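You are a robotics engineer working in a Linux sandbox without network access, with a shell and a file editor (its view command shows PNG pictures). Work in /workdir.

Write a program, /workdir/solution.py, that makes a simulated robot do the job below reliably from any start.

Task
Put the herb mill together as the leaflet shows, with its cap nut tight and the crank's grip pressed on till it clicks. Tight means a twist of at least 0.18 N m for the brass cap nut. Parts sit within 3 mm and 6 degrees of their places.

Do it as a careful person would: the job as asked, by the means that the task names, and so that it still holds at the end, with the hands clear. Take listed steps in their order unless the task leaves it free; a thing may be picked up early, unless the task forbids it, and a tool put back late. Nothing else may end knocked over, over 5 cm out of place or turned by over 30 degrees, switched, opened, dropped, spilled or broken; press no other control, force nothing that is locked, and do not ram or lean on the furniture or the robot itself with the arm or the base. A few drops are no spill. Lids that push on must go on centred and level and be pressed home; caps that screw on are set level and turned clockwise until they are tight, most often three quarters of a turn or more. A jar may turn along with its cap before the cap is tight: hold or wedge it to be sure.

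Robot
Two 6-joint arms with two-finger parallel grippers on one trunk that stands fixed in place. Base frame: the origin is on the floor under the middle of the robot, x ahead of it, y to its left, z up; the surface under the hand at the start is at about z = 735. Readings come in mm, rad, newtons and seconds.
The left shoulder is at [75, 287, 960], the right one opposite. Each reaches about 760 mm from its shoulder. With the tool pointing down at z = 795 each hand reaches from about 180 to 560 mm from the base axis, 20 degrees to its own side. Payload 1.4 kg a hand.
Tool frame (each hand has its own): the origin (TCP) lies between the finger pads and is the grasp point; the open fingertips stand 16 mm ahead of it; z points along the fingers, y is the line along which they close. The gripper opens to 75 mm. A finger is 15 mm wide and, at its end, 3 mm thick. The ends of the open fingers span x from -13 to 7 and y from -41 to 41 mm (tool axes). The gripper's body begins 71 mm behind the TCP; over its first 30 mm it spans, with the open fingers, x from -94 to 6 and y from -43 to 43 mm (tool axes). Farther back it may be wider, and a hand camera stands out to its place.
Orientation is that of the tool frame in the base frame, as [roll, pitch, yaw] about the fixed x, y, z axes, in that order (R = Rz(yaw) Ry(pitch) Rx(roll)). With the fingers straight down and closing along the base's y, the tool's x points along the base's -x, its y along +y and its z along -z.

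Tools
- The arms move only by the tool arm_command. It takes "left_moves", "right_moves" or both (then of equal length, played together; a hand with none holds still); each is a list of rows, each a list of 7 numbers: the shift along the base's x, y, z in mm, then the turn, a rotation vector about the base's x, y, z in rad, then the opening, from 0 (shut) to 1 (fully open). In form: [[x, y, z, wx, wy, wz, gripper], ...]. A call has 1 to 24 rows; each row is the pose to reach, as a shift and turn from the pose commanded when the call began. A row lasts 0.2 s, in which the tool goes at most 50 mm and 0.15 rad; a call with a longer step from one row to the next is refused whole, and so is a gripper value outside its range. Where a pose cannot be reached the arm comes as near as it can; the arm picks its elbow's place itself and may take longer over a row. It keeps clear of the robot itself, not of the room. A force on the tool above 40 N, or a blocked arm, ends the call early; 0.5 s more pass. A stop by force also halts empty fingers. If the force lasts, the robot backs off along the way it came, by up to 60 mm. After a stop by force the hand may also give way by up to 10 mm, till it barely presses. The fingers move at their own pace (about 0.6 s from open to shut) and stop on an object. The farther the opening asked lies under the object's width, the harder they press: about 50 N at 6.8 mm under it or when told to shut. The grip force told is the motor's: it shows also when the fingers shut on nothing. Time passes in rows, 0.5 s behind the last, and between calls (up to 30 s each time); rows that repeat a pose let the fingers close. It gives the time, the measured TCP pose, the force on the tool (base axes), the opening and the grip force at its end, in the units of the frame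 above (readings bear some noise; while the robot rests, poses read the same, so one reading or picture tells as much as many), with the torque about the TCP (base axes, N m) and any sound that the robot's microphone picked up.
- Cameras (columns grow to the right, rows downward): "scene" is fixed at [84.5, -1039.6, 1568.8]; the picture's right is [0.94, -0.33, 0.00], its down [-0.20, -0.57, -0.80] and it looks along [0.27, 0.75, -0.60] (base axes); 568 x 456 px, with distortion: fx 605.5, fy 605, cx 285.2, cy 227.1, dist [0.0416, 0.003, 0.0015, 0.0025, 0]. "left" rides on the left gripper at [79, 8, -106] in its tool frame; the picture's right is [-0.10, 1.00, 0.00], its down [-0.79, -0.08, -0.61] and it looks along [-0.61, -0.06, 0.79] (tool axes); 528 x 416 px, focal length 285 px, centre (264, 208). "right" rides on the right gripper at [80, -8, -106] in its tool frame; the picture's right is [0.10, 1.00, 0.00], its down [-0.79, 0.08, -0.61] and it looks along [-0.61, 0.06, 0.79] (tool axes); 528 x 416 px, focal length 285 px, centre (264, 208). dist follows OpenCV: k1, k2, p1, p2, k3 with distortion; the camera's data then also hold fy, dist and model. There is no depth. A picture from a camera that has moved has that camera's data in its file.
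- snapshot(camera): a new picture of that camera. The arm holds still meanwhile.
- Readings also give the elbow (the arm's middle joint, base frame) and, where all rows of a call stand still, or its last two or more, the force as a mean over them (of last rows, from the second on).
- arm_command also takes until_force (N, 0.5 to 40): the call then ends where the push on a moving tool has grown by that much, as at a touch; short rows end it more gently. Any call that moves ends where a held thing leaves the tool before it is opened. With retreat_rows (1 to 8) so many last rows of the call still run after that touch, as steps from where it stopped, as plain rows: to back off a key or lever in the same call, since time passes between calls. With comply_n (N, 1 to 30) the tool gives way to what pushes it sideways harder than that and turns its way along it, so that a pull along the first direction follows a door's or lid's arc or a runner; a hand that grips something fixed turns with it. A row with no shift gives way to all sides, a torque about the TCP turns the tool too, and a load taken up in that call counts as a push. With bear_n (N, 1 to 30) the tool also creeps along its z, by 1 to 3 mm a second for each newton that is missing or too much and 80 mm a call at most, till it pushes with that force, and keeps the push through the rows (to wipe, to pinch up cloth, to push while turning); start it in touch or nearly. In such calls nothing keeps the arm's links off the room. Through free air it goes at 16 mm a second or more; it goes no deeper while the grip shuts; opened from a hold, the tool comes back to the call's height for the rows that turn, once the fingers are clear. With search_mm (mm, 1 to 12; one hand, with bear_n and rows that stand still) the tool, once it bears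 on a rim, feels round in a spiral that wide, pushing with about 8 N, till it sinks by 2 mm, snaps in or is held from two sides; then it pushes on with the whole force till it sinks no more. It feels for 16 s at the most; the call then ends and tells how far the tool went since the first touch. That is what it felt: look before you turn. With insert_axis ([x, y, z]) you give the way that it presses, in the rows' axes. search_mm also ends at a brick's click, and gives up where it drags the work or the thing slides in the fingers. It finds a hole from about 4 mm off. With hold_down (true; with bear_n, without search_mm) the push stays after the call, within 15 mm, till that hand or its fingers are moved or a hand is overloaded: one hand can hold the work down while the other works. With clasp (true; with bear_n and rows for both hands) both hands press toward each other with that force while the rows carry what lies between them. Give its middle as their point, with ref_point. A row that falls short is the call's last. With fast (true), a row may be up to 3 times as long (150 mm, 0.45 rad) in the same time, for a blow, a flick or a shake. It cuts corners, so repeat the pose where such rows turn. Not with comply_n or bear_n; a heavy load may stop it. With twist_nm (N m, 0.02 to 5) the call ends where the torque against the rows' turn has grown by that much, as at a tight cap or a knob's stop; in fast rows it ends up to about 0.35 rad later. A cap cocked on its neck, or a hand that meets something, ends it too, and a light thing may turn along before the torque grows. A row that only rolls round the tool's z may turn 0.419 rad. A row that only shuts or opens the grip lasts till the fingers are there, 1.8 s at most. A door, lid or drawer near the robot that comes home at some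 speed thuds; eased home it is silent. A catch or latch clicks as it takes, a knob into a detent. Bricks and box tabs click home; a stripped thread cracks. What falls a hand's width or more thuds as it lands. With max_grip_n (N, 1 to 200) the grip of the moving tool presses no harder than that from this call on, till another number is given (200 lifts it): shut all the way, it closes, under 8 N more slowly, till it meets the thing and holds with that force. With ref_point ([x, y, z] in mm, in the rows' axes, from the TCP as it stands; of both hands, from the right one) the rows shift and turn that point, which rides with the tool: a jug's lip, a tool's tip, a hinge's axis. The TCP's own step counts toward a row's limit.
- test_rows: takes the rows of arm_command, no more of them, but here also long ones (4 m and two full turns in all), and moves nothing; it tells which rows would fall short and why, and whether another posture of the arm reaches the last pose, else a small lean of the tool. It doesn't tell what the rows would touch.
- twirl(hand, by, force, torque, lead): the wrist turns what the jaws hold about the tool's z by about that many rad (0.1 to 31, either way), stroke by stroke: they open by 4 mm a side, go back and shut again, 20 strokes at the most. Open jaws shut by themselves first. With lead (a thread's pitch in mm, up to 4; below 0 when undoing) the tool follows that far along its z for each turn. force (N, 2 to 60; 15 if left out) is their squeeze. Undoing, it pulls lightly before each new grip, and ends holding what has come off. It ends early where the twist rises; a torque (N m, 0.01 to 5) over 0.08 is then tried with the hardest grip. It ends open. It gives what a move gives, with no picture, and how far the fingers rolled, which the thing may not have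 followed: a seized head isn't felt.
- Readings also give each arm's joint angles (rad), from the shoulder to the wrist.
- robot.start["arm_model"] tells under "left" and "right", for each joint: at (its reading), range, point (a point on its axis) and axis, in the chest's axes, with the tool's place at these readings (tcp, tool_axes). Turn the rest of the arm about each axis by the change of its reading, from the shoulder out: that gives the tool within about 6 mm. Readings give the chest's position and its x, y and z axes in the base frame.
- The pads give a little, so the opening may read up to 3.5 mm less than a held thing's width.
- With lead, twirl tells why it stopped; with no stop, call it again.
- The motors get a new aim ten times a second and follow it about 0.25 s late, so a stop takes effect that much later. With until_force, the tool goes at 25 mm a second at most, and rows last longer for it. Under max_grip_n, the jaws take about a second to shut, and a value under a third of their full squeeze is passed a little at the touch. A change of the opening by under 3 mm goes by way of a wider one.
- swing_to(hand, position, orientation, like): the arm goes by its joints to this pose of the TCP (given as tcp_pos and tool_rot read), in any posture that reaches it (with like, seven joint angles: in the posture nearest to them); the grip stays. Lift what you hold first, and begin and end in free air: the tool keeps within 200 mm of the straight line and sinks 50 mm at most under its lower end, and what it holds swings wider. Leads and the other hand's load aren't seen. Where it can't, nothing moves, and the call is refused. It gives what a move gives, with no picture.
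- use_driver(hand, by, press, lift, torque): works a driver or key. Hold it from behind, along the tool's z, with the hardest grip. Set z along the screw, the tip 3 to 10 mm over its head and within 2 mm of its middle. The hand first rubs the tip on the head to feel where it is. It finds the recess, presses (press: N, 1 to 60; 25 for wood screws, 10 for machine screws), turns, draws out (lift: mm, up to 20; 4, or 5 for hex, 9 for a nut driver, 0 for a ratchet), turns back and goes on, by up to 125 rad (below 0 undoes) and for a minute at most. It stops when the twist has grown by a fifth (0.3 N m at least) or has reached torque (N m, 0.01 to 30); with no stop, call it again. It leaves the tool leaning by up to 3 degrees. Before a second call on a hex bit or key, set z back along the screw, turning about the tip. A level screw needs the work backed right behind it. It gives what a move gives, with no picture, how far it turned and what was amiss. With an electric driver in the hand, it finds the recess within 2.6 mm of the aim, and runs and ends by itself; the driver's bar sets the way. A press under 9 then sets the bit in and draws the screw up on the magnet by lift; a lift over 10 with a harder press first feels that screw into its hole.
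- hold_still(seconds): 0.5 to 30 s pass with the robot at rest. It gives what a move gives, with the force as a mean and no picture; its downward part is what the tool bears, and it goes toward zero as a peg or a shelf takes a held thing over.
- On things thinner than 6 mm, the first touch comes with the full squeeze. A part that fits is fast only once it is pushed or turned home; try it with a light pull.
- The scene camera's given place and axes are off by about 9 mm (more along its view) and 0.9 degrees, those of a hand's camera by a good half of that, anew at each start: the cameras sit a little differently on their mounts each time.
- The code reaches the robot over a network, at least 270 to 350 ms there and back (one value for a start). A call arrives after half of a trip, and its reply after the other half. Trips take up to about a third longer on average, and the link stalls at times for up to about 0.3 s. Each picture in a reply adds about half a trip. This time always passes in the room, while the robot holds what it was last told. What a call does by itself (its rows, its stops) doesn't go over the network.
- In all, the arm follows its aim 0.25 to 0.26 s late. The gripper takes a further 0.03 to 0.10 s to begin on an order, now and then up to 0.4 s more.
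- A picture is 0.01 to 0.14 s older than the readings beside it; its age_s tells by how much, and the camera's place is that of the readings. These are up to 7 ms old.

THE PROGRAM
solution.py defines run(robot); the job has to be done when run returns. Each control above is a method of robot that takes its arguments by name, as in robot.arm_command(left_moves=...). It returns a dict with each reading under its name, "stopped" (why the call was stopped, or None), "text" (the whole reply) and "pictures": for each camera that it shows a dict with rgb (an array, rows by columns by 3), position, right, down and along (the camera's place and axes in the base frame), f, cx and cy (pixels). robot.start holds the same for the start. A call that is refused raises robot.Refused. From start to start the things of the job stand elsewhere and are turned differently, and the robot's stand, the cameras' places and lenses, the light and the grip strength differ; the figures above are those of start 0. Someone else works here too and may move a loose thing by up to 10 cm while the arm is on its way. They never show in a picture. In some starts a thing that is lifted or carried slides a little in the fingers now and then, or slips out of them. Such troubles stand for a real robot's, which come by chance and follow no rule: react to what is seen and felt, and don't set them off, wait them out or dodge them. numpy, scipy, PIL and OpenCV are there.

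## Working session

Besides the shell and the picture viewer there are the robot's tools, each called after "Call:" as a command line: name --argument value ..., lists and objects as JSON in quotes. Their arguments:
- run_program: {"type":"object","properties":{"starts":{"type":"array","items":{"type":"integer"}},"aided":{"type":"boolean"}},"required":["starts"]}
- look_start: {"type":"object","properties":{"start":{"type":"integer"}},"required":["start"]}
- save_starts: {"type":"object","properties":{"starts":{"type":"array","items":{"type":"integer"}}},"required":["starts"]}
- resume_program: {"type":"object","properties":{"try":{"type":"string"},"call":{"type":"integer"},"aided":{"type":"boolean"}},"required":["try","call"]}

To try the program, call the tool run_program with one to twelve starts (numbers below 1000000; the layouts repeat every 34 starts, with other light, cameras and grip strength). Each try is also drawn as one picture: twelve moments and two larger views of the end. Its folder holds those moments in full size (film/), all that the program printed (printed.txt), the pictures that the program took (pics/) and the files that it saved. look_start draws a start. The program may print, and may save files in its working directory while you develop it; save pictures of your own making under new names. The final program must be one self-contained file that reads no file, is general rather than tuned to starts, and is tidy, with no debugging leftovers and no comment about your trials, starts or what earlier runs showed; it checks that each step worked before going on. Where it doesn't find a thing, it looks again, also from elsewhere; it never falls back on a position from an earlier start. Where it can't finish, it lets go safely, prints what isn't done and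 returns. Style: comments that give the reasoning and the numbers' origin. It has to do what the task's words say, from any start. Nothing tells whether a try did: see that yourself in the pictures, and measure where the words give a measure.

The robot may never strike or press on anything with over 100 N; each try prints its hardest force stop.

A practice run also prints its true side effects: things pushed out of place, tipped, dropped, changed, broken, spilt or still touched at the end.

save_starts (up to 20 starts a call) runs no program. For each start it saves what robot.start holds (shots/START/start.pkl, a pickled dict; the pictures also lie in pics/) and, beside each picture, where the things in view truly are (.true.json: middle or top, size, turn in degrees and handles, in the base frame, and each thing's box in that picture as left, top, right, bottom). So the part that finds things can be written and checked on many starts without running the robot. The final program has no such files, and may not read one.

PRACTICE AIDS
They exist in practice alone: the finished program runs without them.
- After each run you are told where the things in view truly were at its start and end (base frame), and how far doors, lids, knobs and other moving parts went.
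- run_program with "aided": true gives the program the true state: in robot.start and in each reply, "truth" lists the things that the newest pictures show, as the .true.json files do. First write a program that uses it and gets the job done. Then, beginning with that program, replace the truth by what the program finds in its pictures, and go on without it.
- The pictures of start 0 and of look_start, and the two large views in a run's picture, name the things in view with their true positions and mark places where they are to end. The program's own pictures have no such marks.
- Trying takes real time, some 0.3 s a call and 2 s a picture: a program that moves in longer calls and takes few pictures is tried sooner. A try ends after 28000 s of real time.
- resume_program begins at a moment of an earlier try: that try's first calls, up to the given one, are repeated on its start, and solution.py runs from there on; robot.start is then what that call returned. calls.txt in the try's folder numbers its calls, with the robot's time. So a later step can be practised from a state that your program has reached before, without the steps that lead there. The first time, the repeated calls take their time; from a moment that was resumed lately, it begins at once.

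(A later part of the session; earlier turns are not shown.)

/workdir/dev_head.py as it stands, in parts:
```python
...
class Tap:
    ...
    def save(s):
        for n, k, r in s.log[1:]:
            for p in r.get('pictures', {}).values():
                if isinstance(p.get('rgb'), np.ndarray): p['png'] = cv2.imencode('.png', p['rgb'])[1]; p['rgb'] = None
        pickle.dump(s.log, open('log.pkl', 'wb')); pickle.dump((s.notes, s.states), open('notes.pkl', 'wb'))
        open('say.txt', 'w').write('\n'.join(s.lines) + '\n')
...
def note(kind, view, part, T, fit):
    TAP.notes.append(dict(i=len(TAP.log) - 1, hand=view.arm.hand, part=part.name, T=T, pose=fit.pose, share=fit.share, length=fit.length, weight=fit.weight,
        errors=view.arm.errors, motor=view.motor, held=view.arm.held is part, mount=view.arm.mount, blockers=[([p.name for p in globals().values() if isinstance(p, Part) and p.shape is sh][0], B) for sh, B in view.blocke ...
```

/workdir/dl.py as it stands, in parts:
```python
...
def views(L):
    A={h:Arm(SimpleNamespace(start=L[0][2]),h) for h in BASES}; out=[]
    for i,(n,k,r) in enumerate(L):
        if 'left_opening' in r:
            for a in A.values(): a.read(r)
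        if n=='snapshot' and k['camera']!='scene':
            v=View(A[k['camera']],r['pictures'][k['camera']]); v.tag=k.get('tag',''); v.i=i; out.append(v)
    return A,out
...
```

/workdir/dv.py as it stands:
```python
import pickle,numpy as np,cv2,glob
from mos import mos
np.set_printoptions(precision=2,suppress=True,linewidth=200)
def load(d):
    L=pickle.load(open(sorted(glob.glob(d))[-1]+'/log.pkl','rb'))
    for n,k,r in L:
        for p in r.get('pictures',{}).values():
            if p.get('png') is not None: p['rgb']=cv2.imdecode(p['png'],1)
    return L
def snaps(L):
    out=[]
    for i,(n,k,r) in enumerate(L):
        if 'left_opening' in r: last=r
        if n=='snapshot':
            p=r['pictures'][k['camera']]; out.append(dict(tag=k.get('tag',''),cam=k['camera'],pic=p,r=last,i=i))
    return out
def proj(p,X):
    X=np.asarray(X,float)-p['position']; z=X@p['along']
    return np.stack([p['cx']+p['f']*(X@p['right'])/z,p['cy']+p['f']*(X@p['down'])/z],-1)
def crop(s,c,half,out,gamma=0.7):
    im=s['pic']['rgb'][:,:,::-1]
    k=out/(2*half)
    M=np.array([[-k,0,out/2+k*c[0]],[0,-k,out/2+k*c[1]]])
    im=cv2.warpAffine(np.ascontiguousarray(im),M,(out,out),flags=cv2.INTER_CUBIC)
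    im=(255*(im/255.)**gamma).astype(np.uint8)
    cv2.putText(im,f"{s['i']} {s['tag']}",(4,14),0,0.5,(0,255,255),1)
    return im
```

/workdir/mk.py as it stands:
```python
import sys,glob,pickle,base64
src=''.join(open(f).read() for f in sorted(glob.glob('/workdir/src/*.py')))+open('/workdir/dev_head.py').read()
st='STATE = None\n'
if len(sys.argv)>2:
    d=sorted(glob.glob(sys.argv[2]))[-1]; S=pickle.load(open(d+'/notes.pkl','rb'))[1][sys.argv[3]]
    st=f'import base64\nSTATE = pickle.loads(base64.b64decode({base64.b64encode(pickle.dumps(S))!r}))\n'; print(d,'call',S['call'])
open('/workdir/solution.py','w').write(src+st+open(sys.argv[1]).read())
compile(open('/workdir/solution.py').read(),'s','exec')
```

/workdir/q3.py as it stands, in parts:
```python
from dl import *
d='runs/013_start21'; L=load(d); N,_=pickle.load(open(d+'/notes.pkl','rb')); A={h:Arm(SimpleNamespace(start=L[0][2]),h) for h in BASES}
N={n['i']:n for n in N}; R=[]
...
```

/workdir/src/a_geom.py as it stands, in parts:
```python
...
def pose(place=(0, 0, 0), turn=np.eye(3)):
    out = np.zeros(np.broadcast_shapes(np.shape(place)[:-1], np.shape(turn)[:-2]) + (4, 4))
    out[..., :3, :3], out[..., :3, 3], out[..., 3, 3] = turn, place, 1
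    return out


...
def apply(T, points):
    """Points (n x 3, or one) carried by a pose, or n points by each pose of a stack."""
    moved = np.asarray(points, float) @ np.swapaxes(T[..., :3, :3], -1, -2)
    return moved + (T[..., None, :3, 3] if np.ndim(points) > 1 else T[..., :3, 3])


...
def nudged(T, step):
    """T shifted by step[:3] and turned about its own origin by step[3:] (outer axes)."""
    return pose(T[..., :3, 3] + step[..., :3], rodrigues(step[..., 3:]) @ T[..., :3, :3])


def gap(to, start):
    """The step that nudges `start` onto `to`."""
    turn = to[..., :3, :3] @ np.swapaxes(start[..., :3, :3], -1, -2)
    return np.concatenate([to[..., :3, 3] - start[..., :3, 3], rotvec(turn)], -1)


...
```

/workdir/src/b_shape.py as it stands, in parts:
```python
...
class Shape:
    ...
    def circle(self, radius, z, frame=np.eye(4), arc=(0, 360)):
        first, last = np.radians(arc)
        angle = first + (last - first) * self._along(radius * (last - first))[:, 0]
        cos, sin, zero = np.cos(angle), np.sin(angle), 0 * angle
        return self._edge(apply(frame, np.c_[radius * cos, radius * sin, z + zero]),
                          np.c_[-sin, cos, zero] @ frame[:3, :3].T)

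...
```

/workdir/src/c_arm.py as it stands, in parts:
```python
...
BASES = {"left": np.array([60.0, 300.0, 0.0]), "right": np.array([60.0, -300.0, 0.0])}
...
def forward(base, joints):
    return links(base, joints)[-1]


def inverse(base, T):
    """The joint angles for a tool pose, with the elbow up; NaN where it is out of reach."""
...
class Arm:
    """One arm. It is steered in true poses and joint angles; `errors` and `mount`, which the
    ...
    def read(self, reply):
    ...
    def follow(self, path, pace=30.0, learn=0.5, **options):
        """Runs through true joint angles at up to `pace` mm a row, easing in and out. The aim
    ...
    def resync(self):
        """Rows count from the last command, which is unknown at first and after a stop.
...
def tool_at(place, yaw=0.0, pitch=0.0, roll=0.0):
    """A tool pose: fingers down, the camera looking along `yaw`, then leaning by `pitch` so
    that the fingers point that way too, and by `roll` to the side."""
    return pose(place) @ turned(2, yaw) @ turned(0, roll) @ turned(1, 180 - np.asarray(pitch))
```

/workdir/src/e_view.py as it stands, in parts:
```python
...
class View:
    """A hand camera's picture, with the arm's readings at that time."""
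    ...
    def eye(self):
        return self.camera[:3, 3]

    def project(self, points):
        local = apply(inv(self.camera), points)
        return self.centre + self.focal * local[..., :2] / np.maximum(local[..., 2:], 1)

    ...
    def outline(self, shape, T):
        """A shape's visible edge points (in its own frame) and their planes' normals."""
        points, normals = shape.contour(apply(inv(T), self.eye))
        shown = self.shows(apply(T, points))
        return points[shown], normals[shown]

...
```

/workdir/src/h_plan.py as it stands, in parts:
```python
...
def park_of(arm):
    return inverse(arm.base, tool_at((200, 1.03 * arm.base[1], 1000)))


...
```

Call:
run_program --starts '[21,16,14]' --aided true

```text
start 21: the program ran to its end; ended at 567 s after 237 calls; force stops 0; side effects: none; picture: runs/014_start21/film.png
truly, at the start (base frame, mm): mill body middle [414.0, -121.0, 786.0], turned -5.0 degrees; brass screen middle [285.0, 280.0, 751.0], turned -94.0 degrees; ring burr middle [279.0, 59.0, 759.0], turned 160.0 degrees; cone burr middle [251.0, -42.0, 799.0], turned -48.0 degrees; red hopper middle [475.0, 62.0, 769.0], turned -25.0 degrees; hopper lid middle [424.0, -266.0, 756.0], turned -90.0 degrees; white spacer middle [472.0, 202.0, 751.0], turned 47.0 degrees; crank middle [306.0, -362.0, 757.0], turned -11.0 degrees; catch box middle [248.0, -247.0, 763.0], turned -162.0 degrees; brass cap nut middle [327.0, -464.0, 754.0], turned -45.0 degrees; crank grip middle [535.0, -299.0, 753.0], turned 156.0 degrees; mill work board middle [349.0, -96.0, 745.0], turned -90.0 degrees
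truly, at the end (base frame, mm): mill body middle [413.0, -121.0, 786.0], turned -5.0 degrees; ring burr middle [413.0, -121.0, 820.0], turned 176.0 degrees; cone burr middle [326.0, -100.0, 781.0], turned -140.0 degrees; red hopper middle [317.0, -160.0, 783.0], turned -118.0 degrees; hopper lid middle [414.0, -123.0, 847.0], turned -49.0 degrees; white spacer middle [415.0, -120.0, 867.0], turned -80.0 degrees; crank middle [305.0, -362.0, 757.0], turned -11.0 degrees; catch box middle [247.0, -247.0, 763.0], turned -162.0 degrees; brass cap nut middle [326.0, -464.0, 754.0], turned -45.0 degrees; crank grip middle [535.0, -299.0, 753.0], turned 156.0 degrees; mill work board middle [349.0, -96.0, 745.0], turned -90.0 degrees; mill leaflet middle [740.0, -195.0, 868.0], turned -73.0 degrees
truly, parts that move: door lever turns from 0 (shut) to 40 (open) degrees: -0 at the start, -0 to -0 on the way, -0 at the end
brass screen [ 0.2  1.  58.8] (array([ 0. ,  0. , 57.8]), 0)
ring burr [-1.9  0.6 64. ] (array([ 0. ,  1. , 60.9]), 0)
cone burr [-3.8 -2.5 72.9] (array([-41. ,  12. ,  62.5]), 49)
red hopper [ 0.2  1.7 80.4] (array([-95. , -34. ,  13.2]), 68)
hopper lid [  3.3   4.4 126.2] (array([ 1. , -2. , 90.4]), 0)
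white spacer [  0.5  -0.6 145. ] (array([  2. ,   1. , 115.9]), 0)
Traceback (most recent call last):
  File "solution.py", line 1275, in run
    robot.keep(part.name,W); mount(W,part)
                             ~~~~~^^^^^^^^
  File "solution.py", line 1263, in mount
    hop=plan_hop(W.room,part,goals,STEPS[part][0]-part.seat,W.mounted)
  File "solution.py", line 1006, in plan_hop
    raise Trouble(f"no hand can take the {part.name} from where it lies to where it belongs")
<run_path>.Trouble: no hand can take the crank from where it lies to where it belongs

start 16: the program ran to its end; ended at 581 s after 259 calls; force stops 0; side effects: none; picture: runs/014_start16/film.png
truly, at the start (base frame, mm): mill body middle [404.0, -72.0, 786.0], turned 19.0 degrees; brass screen middle [341.0, -252.0, 751.0], turned 179.0 degrees; ring burr middle [593.0, 265.0, 759.0], turned 46.0 degrees; cone burr middle [391.0, 290.0, 799.0], turned -66.0 degrees; red hopper middle [610.0, 91.0, 769.0], turned 150.0 degrees; hopper lid middle [503.0, -268.0, 756.0], turned -171.0 degrees; white spacer middle [606.0, -78.0, 751.0], turned 47.0 degrees; crank middle [410.0, -420.0, 757.0], turned -118.0 degrees; catch box middle [319.0, -353.0, 763.0], turned -8.0 degrees; brass cap nut middle [524.0, -99.0, 754.0], turned -24.0 degrees; crank grip middle [531.0, -420.0, 762.0], turned 34.0 degrees; door lever middle [39.0, 572.0, 1021.0], turned to -0.0 degrees (shut 0.0, open 40.0)
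truly, at the end (base frame, mm): mill body middle [404.0, -71.0, 786.0], turned 19.0 degrees; brass screen middle [404.0, -72.0, 809.0], turned -141.0 degrees; ring burr middle [589.0, 267.0, 759.0], turned 47.0 degrees; cone burr middle [404.0, -71.0, 871.0], turned 62.0 degrees; red hopper middle [404.0, -70.0, 843.0], turned 111.0 degrees; hopper lid middle [405.0, -71.0, 874.0], turned -70.0 degrees; white spacer middle [405.0, -71.0, 894.0], turned 32.0 degrees; crank middle [386.0, -100.0, 916.0], turned -121.0 degrees; catch box middle [320.0, -353.0, 763.0], turned -8.0 degrees; brass cap nut middle [524.0, -98.0, 754.0], turned -24.0 degrees; crank grip middle [531.0, -420.0, 762.0], turned 34.0 degrees; door lever middle [39.0, 572.0, 1021.0], turned to -0.0 degrees (shut 0.0, open 40.0)
truly, parts that move: door lever turns from 0 (shut) to 40 (open) degrees: -0 at the start, -0 to -0 on the way, -0 at the end
brass screen [ 2.   0.  57.1] (array([ 0. ,  0. , 57.8]), 0)
ring burr [-0.6  1.9 57.4] (array([185. , 338. ,  -0.1]), 0)
cone burr [-0.  -0.3 76.7] (array([ 0. ,  0. , 71.5]), 0)
red hopper [ 0.7  2.4 74.2] (array([-1. ,  2. , 73.2]), 0)
hopper lid [ -0.6   2.4 118.7] (array([ -1. ,   3. , 117.4]), 0)
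white spacer [  0.4   0.8 144.8] (array([  0. ,   2. , 142.9]), 0)
crank [  1.7   2.3 159. ] (array([-18. , -29. , 158.9]), 20)

start 14: the program ran to its end; ended at 619 s after 281 calls; force stops 1, the hardest at 40 N; side effects: none; picture: runs/014_start14/film.png
truly, at the start (base frame, mm): mill body middle [409.0, 32.0, 786.0], turned 0.0 degrees; brass screen middle [372.0, 223.0, 751.0], turned -30.0 degrees; ring burr middle [477.0, 387.0, 759.0], turned 2.0 degrees; cone burr middle [350.0, 357.0, 799.0], turned 52.0 degrees; red hopper middle [596.0, 46.0, 769.0], turned 156.0 degrees; hopper lid middle [575.0, -273.0, 756.0], turned -153.0 degrees; white spacer middle [514.0, 187.0, 751.0], turned -157.0 degrees; crank middle [461.0, -266.0, 757.0], turned -75.0 degrees; catch box middle [628.0, -112.0, 761.0], turned 178.0 degrees; brass cap nut middle [300.0, -248.0, 747.0], turned 176.0 degrees; crank grip middle [346.0, -234.0, 762.0], turned -178.0 degrees; mill work board middle [461.0, 16.0, 745.0], turned -90.0 degrees
truly, at the end (base frame, mm): mill body middle [409.0, 32.0, 786.0], turned 0.0 degrees; ring burr middle [409.0, 32.0, 820.0], turned -1.0 degrees; cone burr middle [415.0, 38.0, 872.0], turned 45.0 degrees; red hopper middle [412.0, 35.0, 852.0], turned 80.0 degrees; hopper lid middle [416.0, 38.0, 882.0], turned -60.0 degrees; white spacer middle [418.0, 41.0, 902.0], turned -90.0 degrees; crank middle [444.0, 67.0, 911.0], turned 45.0 degrees; catch box middle [629.0, -112.0, 761.0], turned 179.0 degrees; brass cap nut middle [300.0, -248.0, 747.0], turned 176.0 degrees; crank grip middle [346.0, -234.0, 762.0], turned -178.0 degrees; door lever middle [39.0, 672.0, 1021.0], turned to -0.0 degrees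 (shut 0.0, open 40.0)
truly, parts that move: door lever turns from 0 (shut) to 40 (open) degrees: -0 at the start, -0 to -0 on the way, -0 at the end
brass screen [ 1.6  0.4 57.7] (array([ 0. ,  0. , 57.8]), 0)
ring burr [-1.   0.1 64. ] (array([ 0. ,  0. , 60.9]), 0)
cone burr [-0.8 -0.9 76. ] (array([ 0. ,  0. , 71.5]), 0)
red hopper [ 0.8  0.3 79.1] (array([ 1. ,  0. , 78.2]), 0)
hopper lid [  0.2   0.8 123.9] (array([  1. ,   1. , 122.4]), 0)
white spacer [ -0.1  -0.7 146.2] (array([  0. ,   1. , 147.9]), 0)
crank [  2.3  -1.1 163.5] (array([ 35. ,  35. , 153.9]), 23)
```

```bash
cd /workdir && sed -n '/== cone/,/== red/p' runs/014_start21/say.txt | cut -c1-170; echo; sed -n '/== ring/,/== cone/p;/== hopper lid/,$p' runs/014_start16/say.txt | cut -c1-170; echo;  sed -n '/== hopper lid/,$p' runs/014_start14/say.txt | cut -c1-200
```

```text
[89] == cone burr right lean 0 final True 0.00 [ 413.7 -123.8  812.9]
[98] before closing [ 1.3 -0.3  1.3 -0.2 -0.4 -0. ]
[99] closed 11.40 11.80 27.30
[101] in hand 0.66492844 [ 0.4 -0.  -0.6  0.1 -0.1 -0. ]
[103] hover [ 0.4  0.7 98.4] [66.3 86.7]
[109] gate 83.60 settle [0.1 0.1 0.2] err [ 1.6  0.1 -3.8 -0.2  1.  -0.2] shares [70.9 87. ] axis [-0.   0.  83.6]
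[115] gate 83.60 settle [ 3.1 -0.9 -5.1] err [-0.1 -0.6 -6.4 -0.6 -0.2 -0. ] shares [62.5 81.6] axis [ 0.  -0.  83.6]
[121] gate 83.60 settle [ 4.7  0.9 -2.4] err [12.8 -0.2  0.2  0.6 -1.2  0. ] shares [47.4 88.6] axis [ 0.  -0.  83.6]
[122] down to 66.60 is [-16.   -1.4  83. ] force [-6.5  0.7 13.2]
[123] seen [-14.5  -0.5  87.2] [43.1 87.3]
[124]   !! arm_command None ['the right tool went since the first touch: [0.9, 0.2, -0.3]']
[124] searched [-15.7   0.5  88.2] [-2.3 -0.9  9.7]
[125] seen [-16.9  -1.   88.4] [47.2 84.8]
[128] after [-3.8 -2.5 72.9] 0.19 0.46562207 0.9415012 TRUTH (array([-41. ,  12. ,  62.5]), 49)
[128] == red hopper right lean 20 final True 2.00 [ 414.4 -124.   818. ]

[55] == ring burr left lean 20 final True 2.00 [406.9 -68.2 806.9]
[66] before closing [-1.1 -1.  -3.3  0.2  0.5  0. ]
[67] closed 54.90 54.80 34.10
[68]   !! arm_command stopped in row 7 (left hand): the held thing left the tool; the commanded pose is now the measured one ['stopped in row 7 (left hand): the held thin
[69] in hand 0.38200992 [0. 0. 0. 0. 0. 0.]
[73] hover [ 1.6  0.6 95.5] [35.7 92.2]
[77] gate 73.60 settle [-0.3 -0.2 -1.3] err [ 1.2 -1.4  2.   1.1  0.1  1.8] shares [41.4 87.4] axis [ 0.   0.  73.6]
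[83] gate 73.60 settle [-0.3 -0.3  0.2] err [ 0.2 -0.1  0.5 -0.1  0.   0.1] shares [39.4 89.1] axis [ 0.   0.  73.6]
[84] down to 55.30 is [ 0.7 -0.4 61.5] force [ 0.8 -2.6  4.1]
[85] seen [-0.5  0.4 63.1] [42.8 82.8]
[88] after [-0.6  1.9 57.4] 1.15 0.5290709 0.88858694 TRUTH (array([185. , 338. ,  -0.1]), 0)
[88] == cone burr left lean -10 final True 1.95 [404.  -68.4 815.2]
[152] == hopper lid right lean 20 final True 2.00 [404.7 -67.3 865.9]
[164] before closing [-2.1 -0.  -6.8 -0.1  0.1 -0.1]
[165] closed 24.80 24.80 32.80
[167] in hand 0.8497061 [-0.2  2.   0.2 -0.1 -0.1  0.3]
[170] hover [  0.4   1.9 191.6] [81.3 92.  59.3]
[179] gate 168.30 settle [ 0.3 -0.4 -0.8] err [ 6.2  2.1 -0.5  0.3  0.4 -0.1] shares [83.4 79.2 54.6] axis [  5.7  -0.2 168.5]
[183] gate 168.30 settle [-0.1 -0.   1. ] err [-2.8 -0.5  1.2 -0.1 -0.6 -0.2] shares [84.  81.2 47.6] axis [  3.9   0.2 168.7]
[188] gate 168.30 settle [-0.1  0.2  1.2] err [ 2.2  1.1  1.2  0.1 -0.1 -0. ] shares [82.3 84.7 50.3] axis [  5.1   0.3 168.7]
[190] down to 117.70 is [  0.1  -0.6 126.6] force [ 0.1 -1.1  1.7]
[191] seen [ -0.    0.1 126.9] [79.7 80.5 65.3]
[192]   !! arm_command None ['the right tool went since the first touch: [-0.2, 0.2, -0.6]']
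[192] searched [  1.5   0.7 124.6] [-3.2 -1.2  9.2]
[193] seen [  0.5  -0.4 125.6] [79.5 87.3 63.5]
[196] after [ -0.6   2.4 118.7] 0.41 0.6047805 0.84214765 TRUTH (array([ -1. ,   3. , 117.4]), 0)
[196] == white spacer right lean 30 final True 3.00 [405.  -68.8 893.5]
[204] before closing [ 1.4 -1.  -2.2 -0.5  1.5 -0.1]
[205] closed 20.40 22.10 31.80
[207] in hand 0.7505176 [ 0.1  2.2 -1.3 -0.1  0.6  0.1]
[209] hover [ -4.4   0.7 197.8] [66.8 53.8 87.2]
[215] gate 168.30 settle [-0.3  0.2  0.7] err [-2.  -1.1  0.9  0.4  0.  -0.4] shares [76.3 83.6 67. ] axis [  4.2   2.6 168.4]
[218] gate 168.30 settle [ 0.4 -0.1 -0.2] err [ 0.6  0.1 -0.2 -0.4 -0.3 -0.3] shares [71.  89.9 75. ] axis [  5.1   2.6 168.6]
[219] down to 142.40 is [  0.1   0.4 144.8] force [ 0.5 -0.4  4. ]
[220] seen [ -1.7   2.  143.7] [78.9 58.5 75.7]
[223] after [  0.4   0.8 144.8] 0.73 0.82905984 0.9375 TRUTH (array([  0. ,   2. , 142.9]), 0)
[224] square [40.4 38.8 37.5 34.5 30.9 31.1 26.7 25.4 23.5 23.8 27.8 28.2 29.8 33.  34.3 39.2 39.9 40.6] yaw -29.94 truth -27.00
[224] == crank right lean 10 final True 2.97 [404.9 -69.1 903.8]
[231] before closing [ 1.  -1.1  1.9 -1.2  0.2  0.1]
[232] closed 22.40 22.50 32.90
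[234] in hand 0.7414992 [ 0.8  1.8 -0.7 -0.9  0.  -0.8]
[237] hover [  2.9   0.9 191.8] [66.4 79.3  0. ]
[244] gate 168.30 settle [-0.4  0.1  0.4] err [-0.7  2.1  0.4 -0.3  0.2  0.1] shares [71.8 79.2 79.8] axis [  0.6   1.3 168.3]
[250] gate 168.30 settle [0.  0.2 0.1] err [ 0.1  0.1  0.4 -0.6  1.3 -0.3] shares [71.7 77.8 52.9] axis [  1.1   1.6 168.3]
[251] down to 156.00 is [  0.3   0.  165.9] force [1.3 0.9 6.2]
[252] seen [  0.7  -6.  167.5] [50.  77.5 56. ]
[253]   !! arm_command None ['the right tool went since the first touch: [-0.2, -0.4, -0.5]']
[253] searched [  0.   -5.4 166.3] [-1.4 -2.  10.4]
[254] seen [  0.   -7.8 167.1] [57.  79.  59.3]
[257] after [  1.7   2.3 159. ] 4.88 0.55217344 0.7518546 TRUTH (array([-18. , -29. , 158.9]), 20)

[158] == hopper lid right lean 20 final True 2.00 [407.1  34.3 863.4]
[163] TROUBLE the hopper lid is not where it was
[165] == hopper lid right lean 20 final True 2.00 [407.1  34.3 863.4]
[176] before closing [ 0.4  1.6 -1.1 -0.8 -0.2  0. ]
[177] closed 25.00 24.80 33.30
[179] in hand 0.8530811 [ 0.  -1.   0.6 -0.  -0.2 -0.2]
[182] hover [ -3.8   1.1 185.9] [92.  93.6 59.4]
[194] gate 168.30 settle [-0.3 -0.1  0.6] err [-0.5 -0.1  0.1 -0.2  0.1  0.1] shares [94.4 90.4 69.3] axis [  1.6   1.  168.5]
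[196] down to 117.70 is [  0.1   0.9 123.1] force [5.2 4.2 5.2]
[197] seen [ -2.3   0.5 124.1] [79.9 86.1 77.6]
[200] after [  0.2   0.8 123.9] 0.29 0.81930035 0.9094354 TRUTH (array([  1. ,   1. , 122.4]), 0)
[200] == white spacer left lean 10 final True 1.37 [408.9  33.4 891.5]
[212] before closing [-0.2 -0.  -0.1  0.3 -0.1 -0. ]
[213] closed 20.50 22.10 31.20
[215] in hand 0.77370906 [-0.4  0.3  0.8  0.1  0.  -0.1]
[218] hover [ -5.2   0.3 198.1] [71.1 79.9 81.1]
[227] gate 168.30 settle [-0.7 -0.2 -0.8] err [-1.  -0.4 -1.5 -0.1 -0.1 -0.1] shares [75.2 79.  61.9] axis [ -0.9  -0.2 168.3]
[230] gate 168.30 settle [-0.   0.1  0.5] err [0.  0.3 1.3 0.6 0.  0.1] shares [74.4 78.3 64.8] axis [ -0.9  -0.1 168.3]
[231] down to 142.40 is [  0.1  -0.5 145. ] force [ 0.9 -0.1  3.7]
[232] seen [  0.1  -0.8 146.4] [73.8 73.9 72.8]
[235] after [ -0.1  -0.7 146.2] 2.55 0.7948806 0.85757846 TRUTH (array([  0. ,   1. , 147.9]), 0)
[236] square [34.1 37.1 37.3 36.3 36.5 35.1 30.9 31.2 29.1 27.3 28.2 27.  28.2 28.4 26.9 27.7 28.5 30.4] yaw -34.00 truth -44.00
[236] == crank right lean 30 final True 4.68 [410.9  36.  900.7]
[246] before closing [ 1.9 -0.4  0.2 -0.2  0.3 -0.4]
[247] closed 21.70 22.50 32.30
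[249] in hand 0.79599476 [-0.1 -1.7  0.  -0.5  0.1 -0.9]
[252] hover [  4.2   0.2 187.8] [80.1  0.  67.6]
[260] gate 168.30 settle [ 0.1  0.2 -1.3] err [ 2.8  2.4 -6.4  0.1 -0.4  0. ] shares [81.7 92.3 75. ] axis [  1.6  -2.4 169.4]
[266] gate 168.30 settle [1.1 0.2 1.2] err [ 2.1  2.5 -0.5  0.3 -0.2 -0.5] shares [ 84.5 100.   51.4] axis [  2.8  -0.1 168.6]
[272] gate 168.30 settle [-0.5 -1.1 -1.3] err [ 0.1  1.  -1.5  0.6 -0.5 -0.1] shares [ 84.  100.   67.3] axis [  3.8   1.8 168.5]
[273] down to 156.00 is [  0.8  -0.7 172. ] force [2.9 2.4 4.2]
[274] seen [ -4.1  -6.2 171.5] [ 61.1 100.   70.4]
[275]   !! arm_command stopped in row 2 (right hand): it sank and bears again, or is held from two sides; the commanded pose is now the measured one ['the right tool went since the first touch: [5.5, 
[275] searched [  7.7  -8.2 162.5] [-0.6 -0.5  0.7]
[276] seen [ 13.6  -6.4 164.4] [35.3  0.  49.9]
[279] after [  2.3  -1.1 163.5] 0.92 0.3141215 0.00 TRUTH (array([ 35. ,  35. , 153.9]), 23)
```

```bash
cd /workdir && export OPENBLAS_NUM_THREADS=1 && cat >> dl.py <<'E'

ALL={p.name:p for p in globals().values() if isinstance(p,Part)}
class Run:
    def __init__(s,d):
        d=sorted(glob.glob(d))[-1]; s.d=d; s.L=load(d); s.N,s.S=pickle.load(open(d+'/notes.pkl','rb'))
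    def view(s,i):
        n,k,r=s.L[i]; h=k['camera']; st=s.L[0][2]
        a=Arm(SimpleNamespace(start={**st,'pictures':{h:r['pictures'][h]}}),h)
        a.read([x[2] for x in s.L[:i] if 'left_opening' in x[2]][-1])
        ns=[n for n in s.N if n['i']==i]
        if ns: a.errors,a.mount,a.motor=ns[0]['errors'],ns[0]['mount'],ns[0]['motor']
        v=View(a,r['pictures'][h]); v.notes=ns; v.truth={t['name']:t for t in r.get('truth',[])}; v.i=i; return v
    def draw(s,i,part=None,half=None,out=420,plain=False,gamma=0.7):
        v=s.view(i); U=[]
        for n in v.notes:
            v.blockers=[(ALL[b].shape,B) for b,B in n['blockers']]; U.append((n['part'],v.project(apply(n['pose'],v.outline(ALL[n['part']].shape,n['pose'])[0])),n))
        sel=[u for u in U if part is None or part in u[0]]
        if sel: n=sel[0][2]; u=v.project(apply(n['pose'],ALL[n['part']].shape.cloud)); u=np.clip(u,0,[528,416]); c=(u.min(0)+u.max(0))/2; half=half or np.ptp(u,axis=0).max()/2+15
        else: c=v.centre; half=half or 264
        k=out/(2*half); M=np.array([[-k,0,out/2+k*(c[0]-0.5)],[0,-k,out/2+k*(c[1]-0.5)]])
        im=cv2.warpAffine(np.ascontiguousarray(v.rgb[:,:,::-1]),M,(out,out),flags=cv2.INTER_CUBIC); im=(255*(im/255.)**gamma).astype(np.uint8)
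        if not plain:
            for (_,u,_),col in zip(U,[(0,255,0),(255,255,0),(255,0,255),(0,128,255)]*5):
                for p in u: cv2.circle(im,tuple(np.round((out/2-k*(p-c))*16).astype(int).tolist()),8,col,-1,cv2.LINE_AA,4)
        cv2.putText(im,f"{i} "+' '.join(f"{u[2]['share']:.2f}" for u in U),(4,14),0,0.5,(0,255,255),1); return im
E
cat > sh.py <<'E'
from dl import *
import sys
ims=[]; cols=3
for arg in sys.argv[1:]:
    if arg.startswith('runs/'): R=Run(arg); continue
    if arg.startswith('cols='): cols=int(arg[5:]); continue
    p=(arg.split(':')+['','',''])[:4]; ims.append(R.draw(int(p[0]),p[1] or None,float(p[2]) if p[2] else None,plain=bool(p[3])))
mos(ims,'v/a.png',cols)
E
python3 sh.py runs/014_start21 98:cone 101:cone 103:cone 109:cone 109:cone::p 115:cone
```

```text
(no output)
```

View /workdir/v/a.png

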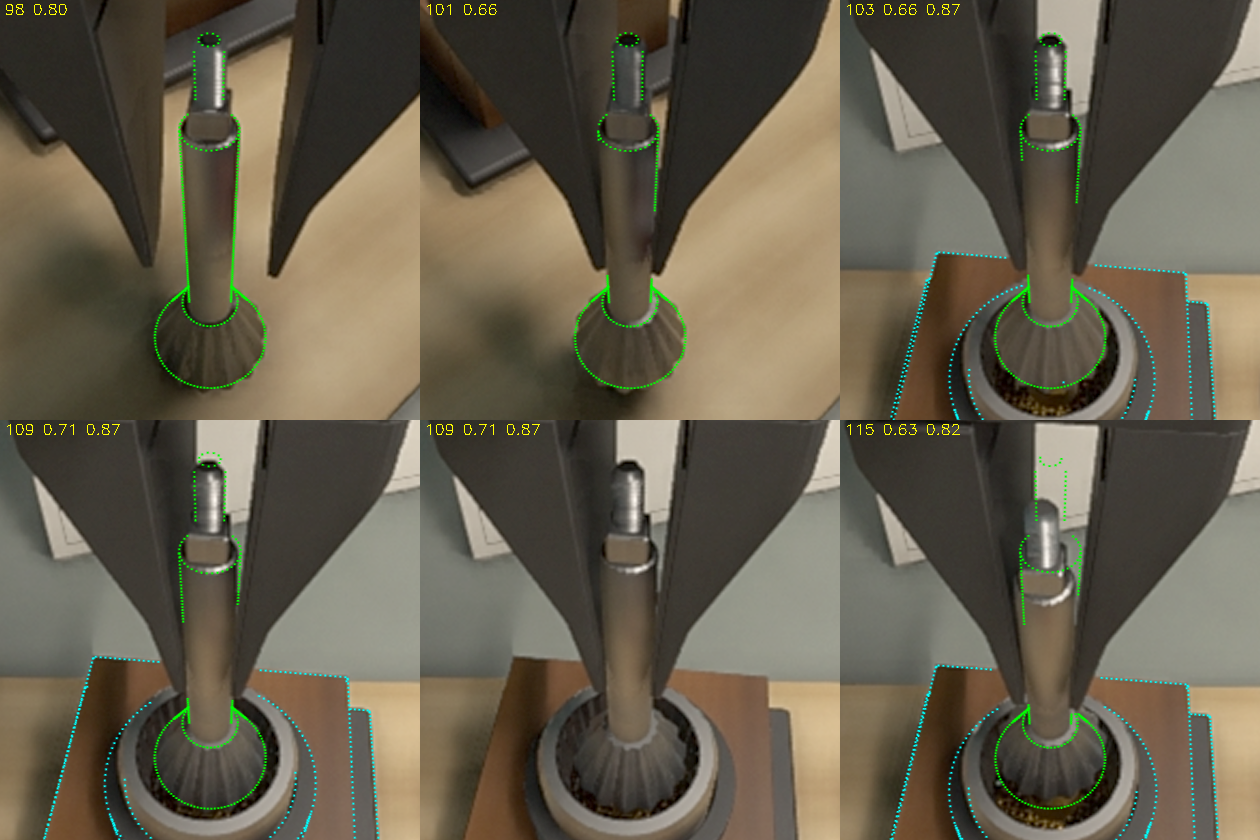

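```bash
cd /workdir && export OPENBLAS_NUM_THREADS=1 && cat > aims.py <<'E'
from dl import *
import sys
np.set_printoptions(precision=1,suppress=True,linewidth=220)
def aims(L):
    cmd={}; raw={}; out=[]
    for i,(n,k,r) in enumerate(L):
        if 'left_opening' not in r: continue
        new={h:pose(r[h+'_tcp_pos'],Rotation.from_euler('xyz',r[h+'_tool_rot']).as_matrix()) for h in BASES}
        if n=='swing_to': cmd[k['hand']]=pose(k['position'],Rotation.from_euler('xyz',k['orientation']).as_matrix())
        if n=='arm_command':
            for h in BASES:
                if h+'_moves' in k and h in cmd:
                    P=nudged(cmd[h],np.array(k[h+'_moves'])[:,:6]); J=inverse(BASES[h],np.concatenate([cmd[h][None],P]))
                    out.append(SimpleNamespace(i=i,h=h,aims=J,m0=inverse(BASES[h],raw[h]),m=inverse(BASES[h],new[h]),T=new[h],T0=raw[h],k=k,r=r)); cmd[h]=new[h] if r['stopped'] else P[-1]
        raw=new
    return out
if __name__=='__main__':
    L=load(sys.argv[1]); a,b=map(int,sys.argv[2:4])
    for c in aims(L):
        if a<=c.i<=b: print(c.i,c.h[0],len(c.aims)-1,'lag',(c.aims[-1]-c.m)*1000,'moved',(c.m-c.m0)*1000,'last3',(c.aims[-1]-c.aims[-min(6,len(c.aims))])*1000,c.T[:3,3],np.array(c.r[c.h+'_force']))
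E
python3 aims.py runs/014_start16 153 166; python3 aims.py runs/014_start21 102 116
```

```text
153 l 15 lag [ 6.2 -0.2  8.1  2.8 -6.4 -3.1] moved [ 746.1 -986.1  758.9  702.  -144.4 -236.6] last3 [ 158.  -203.3  162.4  148.1  -31.2  -49.5] [ 205.6  302.1 1003.6] [ 2.  -0.2  1.6]
154 r 16 lag [  5.8   2.7   5.9 -15.7   4.4   8.1] moved [ 224.3 1086.3 -712.3 -374.9  355.  1634.5] last3 [  36.9  183.5 -118.2  -65.6   59.5  278. ] [ 490.8 -251.2  836.5] [-4.8 -1.2 -0.1]
156 r 7 lag [ -5.9   4.5   7.  -12.3   2.3 -17. ] moved [-37.1  99.6 -39.6 -62.3  12.9 -26.5] last3 [-18.7  59.1 -21.4 -36.1   5.  -20.5] [ 505.2 -268.1  802.8] [-3.6 -0.7  0.9]
158 r 9 lag [  5.1  -3.3  24.2 -22.8   4.3   2.3] moved [  9.4  36.1 -34.1  15.4   2.6   1.6] last3 [  7.7   7.7  10.6 -23.2   5.9  27. ] [ 506.5 -264.2  795.2] [-2.5 -1.   1.2]
159 r 9 lag [  7.2  -9.6  30.4 -22.3   5.4   4.7] moved [-2.5 -0.8  9.8 -9.5 -1.3 -7.4] last3 [  7.4  15.2  10.8 -32.6   6.   22.2] [ 505.5 -265.2  793.2] [ 0.4 -0.8  2. ]
160 r 9 lag [  3.8 -14.4  31.8 -21.3   3.7  -2.9] moved [ 4.7  0.   4.8 -2.2  2.3  8.4] last3 [ 24.1  11.   20.5 -50.3  17.9  23.4] [ 504.7 -263.6  792.1] [ 1.6 -0.9  0.7]
161 r 9 lag [  4.  -15.6  24.8 -15.8  -1.3  -3.2] moved [-1.5 -2.9  9.7 -5.3  4.4 -3.3] last3 [ 23.3   7.7  39.1 -51.7  17.7  20.3] [ 503.3 -265.2  791.2] [ 2.6 -1.1 -0.2]
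162 r 9 lag [  6.3 -17.6  19.7 -10.7  -0.1   0. ] moved [-2.8 -0.1  3.4 -2.9 -3.5 -4.7] last3 [ 23.    5.8  37.7 -50.   15.6  19. ] [ 502.7 -265.9  790.4] [ 3.8 -0.4  0.2]
163 r 7 lag [  3.   -0.3  29.  -24.   -7.6  -0.5] moved [  3.7  10.3  18.7 -43.6  -0.9   1.4] last3 [ -0.2  14.5  12.9 -29.9  -7.5   0.5] [ 505.2 -263.8  781.1] [-0.2  0.3  1.6]
165 r 2 lag [  3.5  -0.8  21.4 -15.4  -7.7   1. ] moved [-0.5  0.5  7.6 -8.6  0.1 -1.6] last3 [0. 0. 0. 0. 0. 0.] [ 504.6 -264.1  779.1] [ 1.3 -0.1  1.7]
166 r 7 lag [  2.1 -40.9   9.7  -4.7  -8.7   0.1] moved [  1.4  -5.6 -42.8  86.5   1.    0.9] last3 [  0.  -21.4 -22.4  43.8   0.    0. ] [ 498.8 -264.3  792.6] [ 0.6  0.5 -2.8]
102 r 17 lag [ -6.8   8.5   3.8  -0.8 -11.6  -8.2] moved [ -388.    335.8  -831.5   500.5    -3.9 -1130.1] last3 [ -59.2   77.4   -7.6  -64.9   -1.4 -171.6] [ 414.9 -116.7  903.6] [-0.2  0.6 -1. ]
104 r 8 lag [ 7.1  5.9  7.4 -3.6  3.7  6. ] moved [  3.1  11.4  32.7 -40.3   2.4  -3.9] last3 [  6.5   5.   15.4 -18.2   5.7   5. ] [ 414.6 -116.1  890.8] [ 0.1 -0.2 -0.4]
105 r 10 lag [ 6.2  5.2  3.2 -0.1  3.2  6.6] moved [ 2.  -1.7  5.2 -2.2 -1.8  1. ] last3 [  8.   14.4  25.  -20.2   5.4   5.4] [ 413.4 -115.4  890.3] [ 0.5 -0.2  0. ]
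106 r 10 lag [ 4.3  3.4  6.8 -4.8  2.6  4.7] moved [ 1.5  1.1 -5.9  7.  -0.1  2.5] last3 [  7.7  13.7  23.2 -20.2   5.6   5.6] [ 413.  -114.8  891.4] [ 0.6  0.5 -0.1]
107 r 10 lag [ 4.2  3.5 -0.4  1.5  3.9  5.9] moved [-1.  -1.3  8.2 -7.9 -1.8 -2. ] last3 [  6.4  12.3  23.5 -19.4   5.4   5.4] [ 412.8 -115.1  889.9] [ 0.7 -0.2 -0.2]
108 r 10 lag [5.8 4.9 1.2 0.7 5.8 8.2] moved [-2.  -1.9 -4.   2.7 -1.6 -2. ] last3 [  6.4  12.2  22.2 -20.7   5.7   5.7] [ 413.6 -115.4  891.6] [-0.3 -0.6 -1. ]
110 r 9 lag [  8.1  14.2  22.  -13.9   4.7   9.1] moved [ -6.1  23.1 -55.6  35.   -3.8  -3. ] last3 [  6.1   5.2  19.8 -18.8   5.2   5.2] [ 419.2 -115.   896.1] [4.3 0.2 6. ]
111 r 8 lag [  7.7  23.7  31.1 -20.8   3.3   8.6] moved [ 2.6 -1.7  6.3 -3.7  1.8  2.6] last3 [  8.7   5.5  27.9 -27.9   5.5   5.9] [ 418.2 -114.5  895.2] [3.8 0.7 7.7]
112 r 8 lag [  7.4  32.7  31.7 -25.5   7.4  12.1] moved [ 0.5 -2.1  7.3 -0.9 -4.7 -3.4] last3 [  8.9   5.6  26.7 -31.2   5.6   6. ] [ 416.3 -114.4  894.5] [3.7 0.9 9. ]
113 r 8 lag [  6.1  38.8  31.8 -33.    9.4   4.7] moved [ 1.1  0.6  2.7  3.2 -0.3  9.1] last3 [  8.4   5.2  27.8 -29.4   5.2   7.4] [ 414.7 -114.2  893.8] [ 2.4 -0.6  9.3]
114 r 8 lag [  5.5  42.8  29.6 -39.6  15.8   6.3] moved [ 0.1  1.2  3.5  1.9 -4.9 -3.9] last3 [  8.3   5.7  30.3 -28.3   6.7   5.7] [ 413.  -114.2  892.8] [-0.6 -0.9  7.2]
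116 r 8 lag [  3.2  42.5  16.9 -46.3  22.7   8.2] moved [ 7.4 -3.9 31.4 -4.8 -2.7  4.2] last3 [  7.3  11.9  30.4 -23.7   5.1   5.1] [ 404.9 -114.   887.6] [-1.  -0.5  6.8]
```

```bash
cd /workdir && export OPENBLAS_NUM_THREADS=1 && cat > e5.py <<'E'
def run(robot):
    robot=Tap(robot); rng=np.random.default_rng(0)
    try:
        A=[Arm(robot,h) for h in BASES]
        for a in A: a.resync(); a.follow(park_of(a),40)
        a=A[1]; F=np.array([6,20,11,9,8,8])/1000
        j0=inverse(a.base,tool_at([410,-110,935],30,10)); a.follow(j0,40); a0=a.motor.copy()
        def send(rows,tag): a.send(np.array(rows)); robot.log[-1][1]['tag']=tag
        for name,e in [('all',np.array([1,1,1,-1,1,1.])),('j2',np.eye(6)[1]),('j3',np.eye(6)[2]),('j4',-np.eye(6)[3]),('j5',np.eye(6)[4])]:
            for back in (0.008,0.02):
                for n in (1,3,8):
                    for rep in range(7):
                        lo=a0-e*(F+back); hi=a0+e*(F+rng.uniform(-0.002,0.002,6))
                        send([lo,lo]+list(np.linspace(lo+2*e*F,hi,n+1)[1:]),(name,back,n))
            send([a0],None)
        for k in range(5):
            e=np.eye(6)[k]
            for s in (1,-1):
                for n in range(14): send([a0+s*e*(F[k]-0.006+0.003*n)],('sweep',k,s))
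                send([a0+s*e*0.03,a0-s*e*F],None)
            send([a0],None)
    except Exception: print(traceback.format_exc()[-500:])
    robot.save()
E
python3 mk.py e5.py
```

```text
(no output)
```

Call:
run_program --starts '[16]'

```text
start 16: the program ran to its end; ended at 611 s after 375 calls; force stops 0; side effects: none; picture: runs/015_start16/film.png
truly, at the start (base frame, mm): mill body middle [404.0, -72.0, 786.0], turned 19.0 degrees; brass screen middle [341.0, -252.0, 751.0], turned 179.0 degrees; ring burr middle [593.0, 265.0, 759.0], turned 46.0 degrees; cone burr middle [391.0, 290.0, 799.0], turned -66.0 degrees; red hopper middle [610.0, 91.0, 769.0], turned 150.0 degrees; hopper lid middle [503.0, -268.0, 756.0], turned -171.0 degrees; white spacer middle [606.0, -78.0, 751.0], turned 47.0 degrees; crank middle [410.0, -420.0, 757.0], turned -118.0 degrees; catch box middle [319.0, -353.0, 763.0], turned -8.0 degrees; brass cap nut middle [524.0, -99.0, 754.0], turned -24.0 degrees; crank grip middle [531.0, -420.0, 762.0], turned 34.0 degrees; door lever middle [39.0, 572.0, 1021.0], turned to -0.0 degrees (shut 0.0, open 40.0)
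truly, at the end (base frame, mm): mill body middle [404.0, -72.0, 786.0], turned 19.0 degrees; brass screen middle [341.0, -252.0, 751.0], turned 179.0 degrees; ring burr middle [593.0, 265.0, 759.0], turned 46.0 degrees; cone burr middle [391.0, 290.0, 799.0], turned -66.0 degrees; red hopper middle [610.0, 91.0, 769.0], turned 150.0 degrees; hopper lid middle [503.0, -268.0, 756.0], turned -171.0 degrees; white spacer middle [606.0, -78.0, 751.0], turned 47.0 degrees; crank middle [410.0, -420.0, 757.0], turned -118.0 degrees; catch box middle [319.0, -353.0, 763.0], turned -8.0 degrees; brass cap nut middle [524.0, -99.0, 754.0], turned -24.0 degrees; crank grip middle [531.0, -420.0, 762.0], turned 34.0 degrees; mill work board middle [472.0, -69.0, 745.0], turned -91.0 degrees; door lever middle [39.0, 572.0, 1021.0], turned to -0.0 degrees (shut 0.0, open 40.0); mill leaflet middle [826.0, -57.0, 868.0], turned -93.0 degrees
truly, parts that move: door lever turns from 0 (shut) to 40 (open) degrees: -0 at the start, -0 to -0 on the way, -0 at the end
```

```bash
cd /workdir && export OPENBLAS_NUM_THREADS=1 && cat > q4.py <<'E'
from aims import *
from collections import defaultdict
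L=load('runs/015_start16'); G=defaultdict(list); C=aims(L)
for c in C:
    if c.k.get('tag'): G[c.k['tag']].append(c)
a0=np.mean([c.m for c in G[('all',0.02,3)]],0)
for t,cs in G.items():
    lag=np.array([c.aims[-1]-c.m for c in cs])*1000
    if t[0]!='sweep':
        P=np.array([gap(c.T,forward(BASES['right'],c.aims[-1]))[:3] for c in cs])
        print(t,'lag',lag.mean(0),'sd',lag.std(0),'xyz sd',P.std(0))
    else: print(t,'lag',lag[:,t[1]],'step',np.array([(c.m-c.m0)[t[1]] for c in cs])*1000)
E
python3 q4.py
```

```text
('all', 0.008, 1) lag [ 5.8 16.3  4.6  0.5  5.5  6.2] sd [1.3 3.6 8.3 6.5 1.8 1.7] xyz sd [0.7 0.9 1.2]
('all', 0.008, 3) lag [ 5.5 11.9  4.1 -2.5  6.6  7.9] sd [1.7 4.5 3.6 2.5 2.1 2.1] xyz sd [0.6 0.6 1.4]
('all', 0.008, 8) lag [ 5.2 13.7  1.6 -0.1  7.8  7.8] sd [1.3 1.7 1.5 1.3 1.5 1.2] xyz sd [0.4 0.5 0.6]
('all', 0.02, 1) lag [ 7.7 17.2 12.3 -6.4  4.   8.2] sd [1.5 3.6 5.  3.5 1.2 1.7] xyz sd [0.5 0.8 1.3]
('all', 0.02, 3) lag [ 5.3 13.3  2.2 -2.5  8.5  8.4] sd [2.  3.7 4.7 2.8 2.  2.7] xyz sd [0.7 0.7 0.9]
('all', 0.02, 8) lag [ 6.7 12.2  1.9 -0.9  9.   8. ] sd [0.5 2.4 3.4 2.7 1.5 2.1] xyz sd [0.4 0.1 0.5]
('j2', 0.008, 1) lag [ 1.7 19.7 -4.7  2.8  0.5  0.7] sd [1.8 3.6 1.2 1.3 1.5 0.8] xyz sd [0.4 0.5 1.3]
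('j2', 0.008, 3) lag [ 1.5 16.9 -4.4  1.4  0.1  0.4] sd [1.  4.6 3.4 1.5 1.  0.8] xyz sd [0.5 0.5 1.6]
('j2', 0.008, 8) lag [ 1.3 12.9 -2.5  1.2 -0.4  0.9] sd [0.6 3.1 2.3 1.5 0.5 0.7] xyz sd [0.3 0.2 0.9]
('j2', 0.02, 1) lag [ 1.3 16.1 -2.1 -0.1 -1.1  0.5] sd [1.3 4.7 2.3 1.8 0.6 0.6] xyz sd [0.3 0.5 1.3]
('j2', 0.02, 3) lag [ 0.7 12.4 -1.3  0.8 -1.2  0.5] sd [1.  2.8 1.7 2.4 1.  0.5] xyz sd [0.5 0.3 0.8]
('j2', 0.02, 8) lag [ 0.2 12.2 -3.8 -0.  -2.5 -0.3] sd [0.7 2.  1.5 2.  0.8 0.7] xyz sd [0.5 0.1 0.6]
('j3', 0.008, 1) lag [ 1.  -4.7  5.   0.7 -1.1  0.4] sd [1.4 0.6 4.2 2.3 1.  0.7] xyz sd [0.9 0.5 0.9]
('j3', 0.008, 3) lag [ 0.1 -4.   3.3  1.8 -1.4 -0.3] sd [1.4 0.9 4.9 3.1 0.9 0.6] xyz sd [0.9 0.6 1.1]
('j3', 0.008, 8) lag [ 0.7 -2.   1.   2.9 -1.2  0.1] sd [0.7 0.8 2.8 2.6 0.4 0.7] xyz sd [0.5 0.4 0.6]
('j3', 0.02, 1) lag [ 0.7 -0.5  2.2  3.1 -1.5  0.1] sd [0.8 1.8 5.7 3.6 0.7 0.5] xyz sd [0.8 0.3 0.9]
('j3', 0.02, 3) lag [ 0.6  0.2  1.2  4.5 -1.6  0.5] sd [1.1 0.5 3.3 1.5 0.8 0.7] xyz sd [0.7 0.5 0.8]
('j3', 0.02, 8) lag [-0.1  0.4  1.4  4.5 -1.1 -0.3] sd [1.1 1.  2.4 1.7 0.9 0.8] xyz sd [0.7 0.4 0.5]
('j4', 0.008, 1) lag [-0.3 -0.3 -4.2 -3.4 -1.7 -0.5] sd [0.9 1.1 1.9 3.7 1.1 0.6] xyz sd [0.5 0.3 0.1]
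('j4', 0.008, 3) lag [-0.2  0.3 -4.1 -2.3 -1.   0.1] sd [0.5 1.  1.1 3.9 0.9 0.6] xyz sd [0.7 0.4 0.1]
('j4', 0.008, 8) lag [ 0.5 -0.2 -2.9 -6.  -0.4 -0.1] sd [0.8 0.9 1.6 6.6 0.5 0.4] xyz sd [1.3 0.9 0.2]
('j4', 0.02, 1) lag [ 0.1  0.2 -3.1 -7.5 -0.5  0.3] sd [1.8 1.2 1.9 4.  1.3 0.9] xyz sd [0.8 0.4 0.2]
('j4', 0.02, 3) lag [ 1.   0.7 -3.9 -6.  -0.3  0.4] sd [1.2 0.8 1.2 2.7 0.5 0.9] xyz sd [0.6 0.4 0.1]
('j4', 0.02, 8) lag [ 0.2  0.4 -4.7 -2.  -0.3 -0. ] sd [0.4 0.3 2.  1.7 0.4 0.3] xyz sd [0.3 0.2 0.5]
('j5', 0.008, 1) lag [ 0.1  0.1 -6.2  4.7  6.   0.3] sd [1.4 0.6 1.4 2.2 1.8 0.6] xyz sd [0.4 0.5 0.4]
('j5', 0.008, 3) lag [ 0.4  0.7 -4.9  1.3  7.4 -0.6] sd [1.3 1.  1.7 2.  2.3 0.7] xyz sd [0.3 0.2 0.1]
('j5', 0.008, 8) lag [ 1.2  0.9 -7.7  2.   9.   0.3] sd [1.  0.7 1.3 1.5 2.2 0.7] xyz sd [0.2 0.4 0.2]
('j5', 0.02, 1) lag [ 0.2  1.4 -4.3  1.9  5.8  0.5] sd [1.4 0.7 1.4 1.8 1.3 1. ] xyz sd [0.4 0.5 0.2]
('j5', 0.02, 3) lag [ 0.5  2.1 -9.3  5.2  7.9  1.4] sd [1.4 0.9 2.1 2.3 1.9 0.5] xyz sd [0.5 0.5 0.3]
('j5', 0.02, 8) lag [ -0.    3.3 -12.5   6.5   5.1   1.5] sd [0.9 0.6 1.7 2.1 2.2 0.6] xyz sd [0.2 0.2 0.4]
('sweep', 0, 1) lag [0.6 1.7 3.8 5.9 7.9 7.2 5.6 5.2 7.3 8.  6.2 8.  7.3 6.2] step [0.6 2.  0.9 0.8 1.1 3.7 4.6 3.4 1.  2.3 4.7 1.3 3.7 4.1]
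('sweep', 0, -1) lag [-2.4 -3.7 -6.1 -5.3 -3.9 -6.5 -6.3 -5.3 -6.5 -4.3 -5.6 -4.4 -3.8 -4. ] step [ 1.5 -1.6 -0.7 -3.7 -4.5 -0.3 -3.3 -4.  -1.8 -5.2 -1.7 -4.2 -3.6 -2.8]
('sweep', 1, 1) lag [14.3 18.7 20.  18.9 21.5 12.9 15.1 12.4 15.3 17.1 13.9 16.3 19.3 18.5] step [ 1.  -1.4  1.7  4.2  0.4 11.5  0.9  5.6  0.1  1.2  6.2  0.6  0.   3.8]
('sweep', 1, -1) lag [ -2.   -4.9  -7.6  -7.8 -11.  -12.1  -9.3 -10.6 -12.9 -10.6 -11.   -8.6  -9.6  -8.3] step [ 0.  -0.1 -0.4 -2.8  0.2 -1.8 -5.8 -1.7 -0.8 -5.3 -2.6 -5.4 -2.  -4.3]
('sweep', 2, 1) lag [ -3.4  -6.1  -9.1  -5.9  -6.2  -9.  -11.6 -16.5 -13.3 -14.3 -15.1 -12.5 -15.9 -11.7] step [ 0.3  5.7  6.  -0.2  3.3  5.8  5.5  8.  -0.2  4.   3.7  0.5  6.3 -1.2]
('sweep', 2, -1) lag [-16.3 -19.2 -22.1 -22.  -19.8 -15.1 -10.6 -14.5 -14.  -12.8  -7.3 -16.7 -15.8 -17.8] step [ 1.1 -0.1 -0.1 -3.1 -5.2 -7.7 -7.5  0.8 -3.4 -4.2 -8.5  6.4 -3.9 -1. ]
('sweep', 3, 1) lag [ 9.4  3.   5.6  8.4 10.9 14.1 16.7  2.4  4.1  7.2 10.2 13.5 -3.   0. ] step [ 0.   9.4  0.4  0.2  0.4 -0.2  0.4 17.3  1.4 -0.1  0.  -0.3 19.4  0. ]
('sweep', 3, -1) lag [ 2.1 -0.7 -3.7  3.1  2.4 -1.1  4.6  1.2 -2.   1.1 -2.4  1.8 -2.1 -4.8] step [-2.5 -0.2  0.  -9.8 -2.3  0.5 -8.7  0.5  0.2 -6.1  0.5 -7.2  0.9 -0.3]
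('sweep', 4, 1) lag [1.1 4.4 0.2 3.1 6.2 1.3 4.4 7.4 5.5 8.5 5.5 8.3 6.1 9.1] step [ 0.  -0.3  7.1  0.1 -0.1  8.  -0.1  0.   4.9  0.   6.   0.2  5.2  0. ]
('sweep', 4, -1) lag [ -0.5  -3.6  -6.6  -4.7  -7.9  -1.6  -7.   -9.7  -6.9  -9.7  -7.8 -11.   -8.6 -11.7] step [-2.5  0.1  0.  -4.9  0.2 -9.3  2.4 -0.3 -5.8 -0.2 -4.9  0.1 -5.4  0.2]
```

```bash
cd /workdir && export OPENBLAS_NUM_THREADS=1 && python3 sh.py runs/014_start14 236:cone:70 252:crank:90 272:crank:70 272:crank:70:p 274:crank:70:p 279:mill::p
```

```text
(no output)
```

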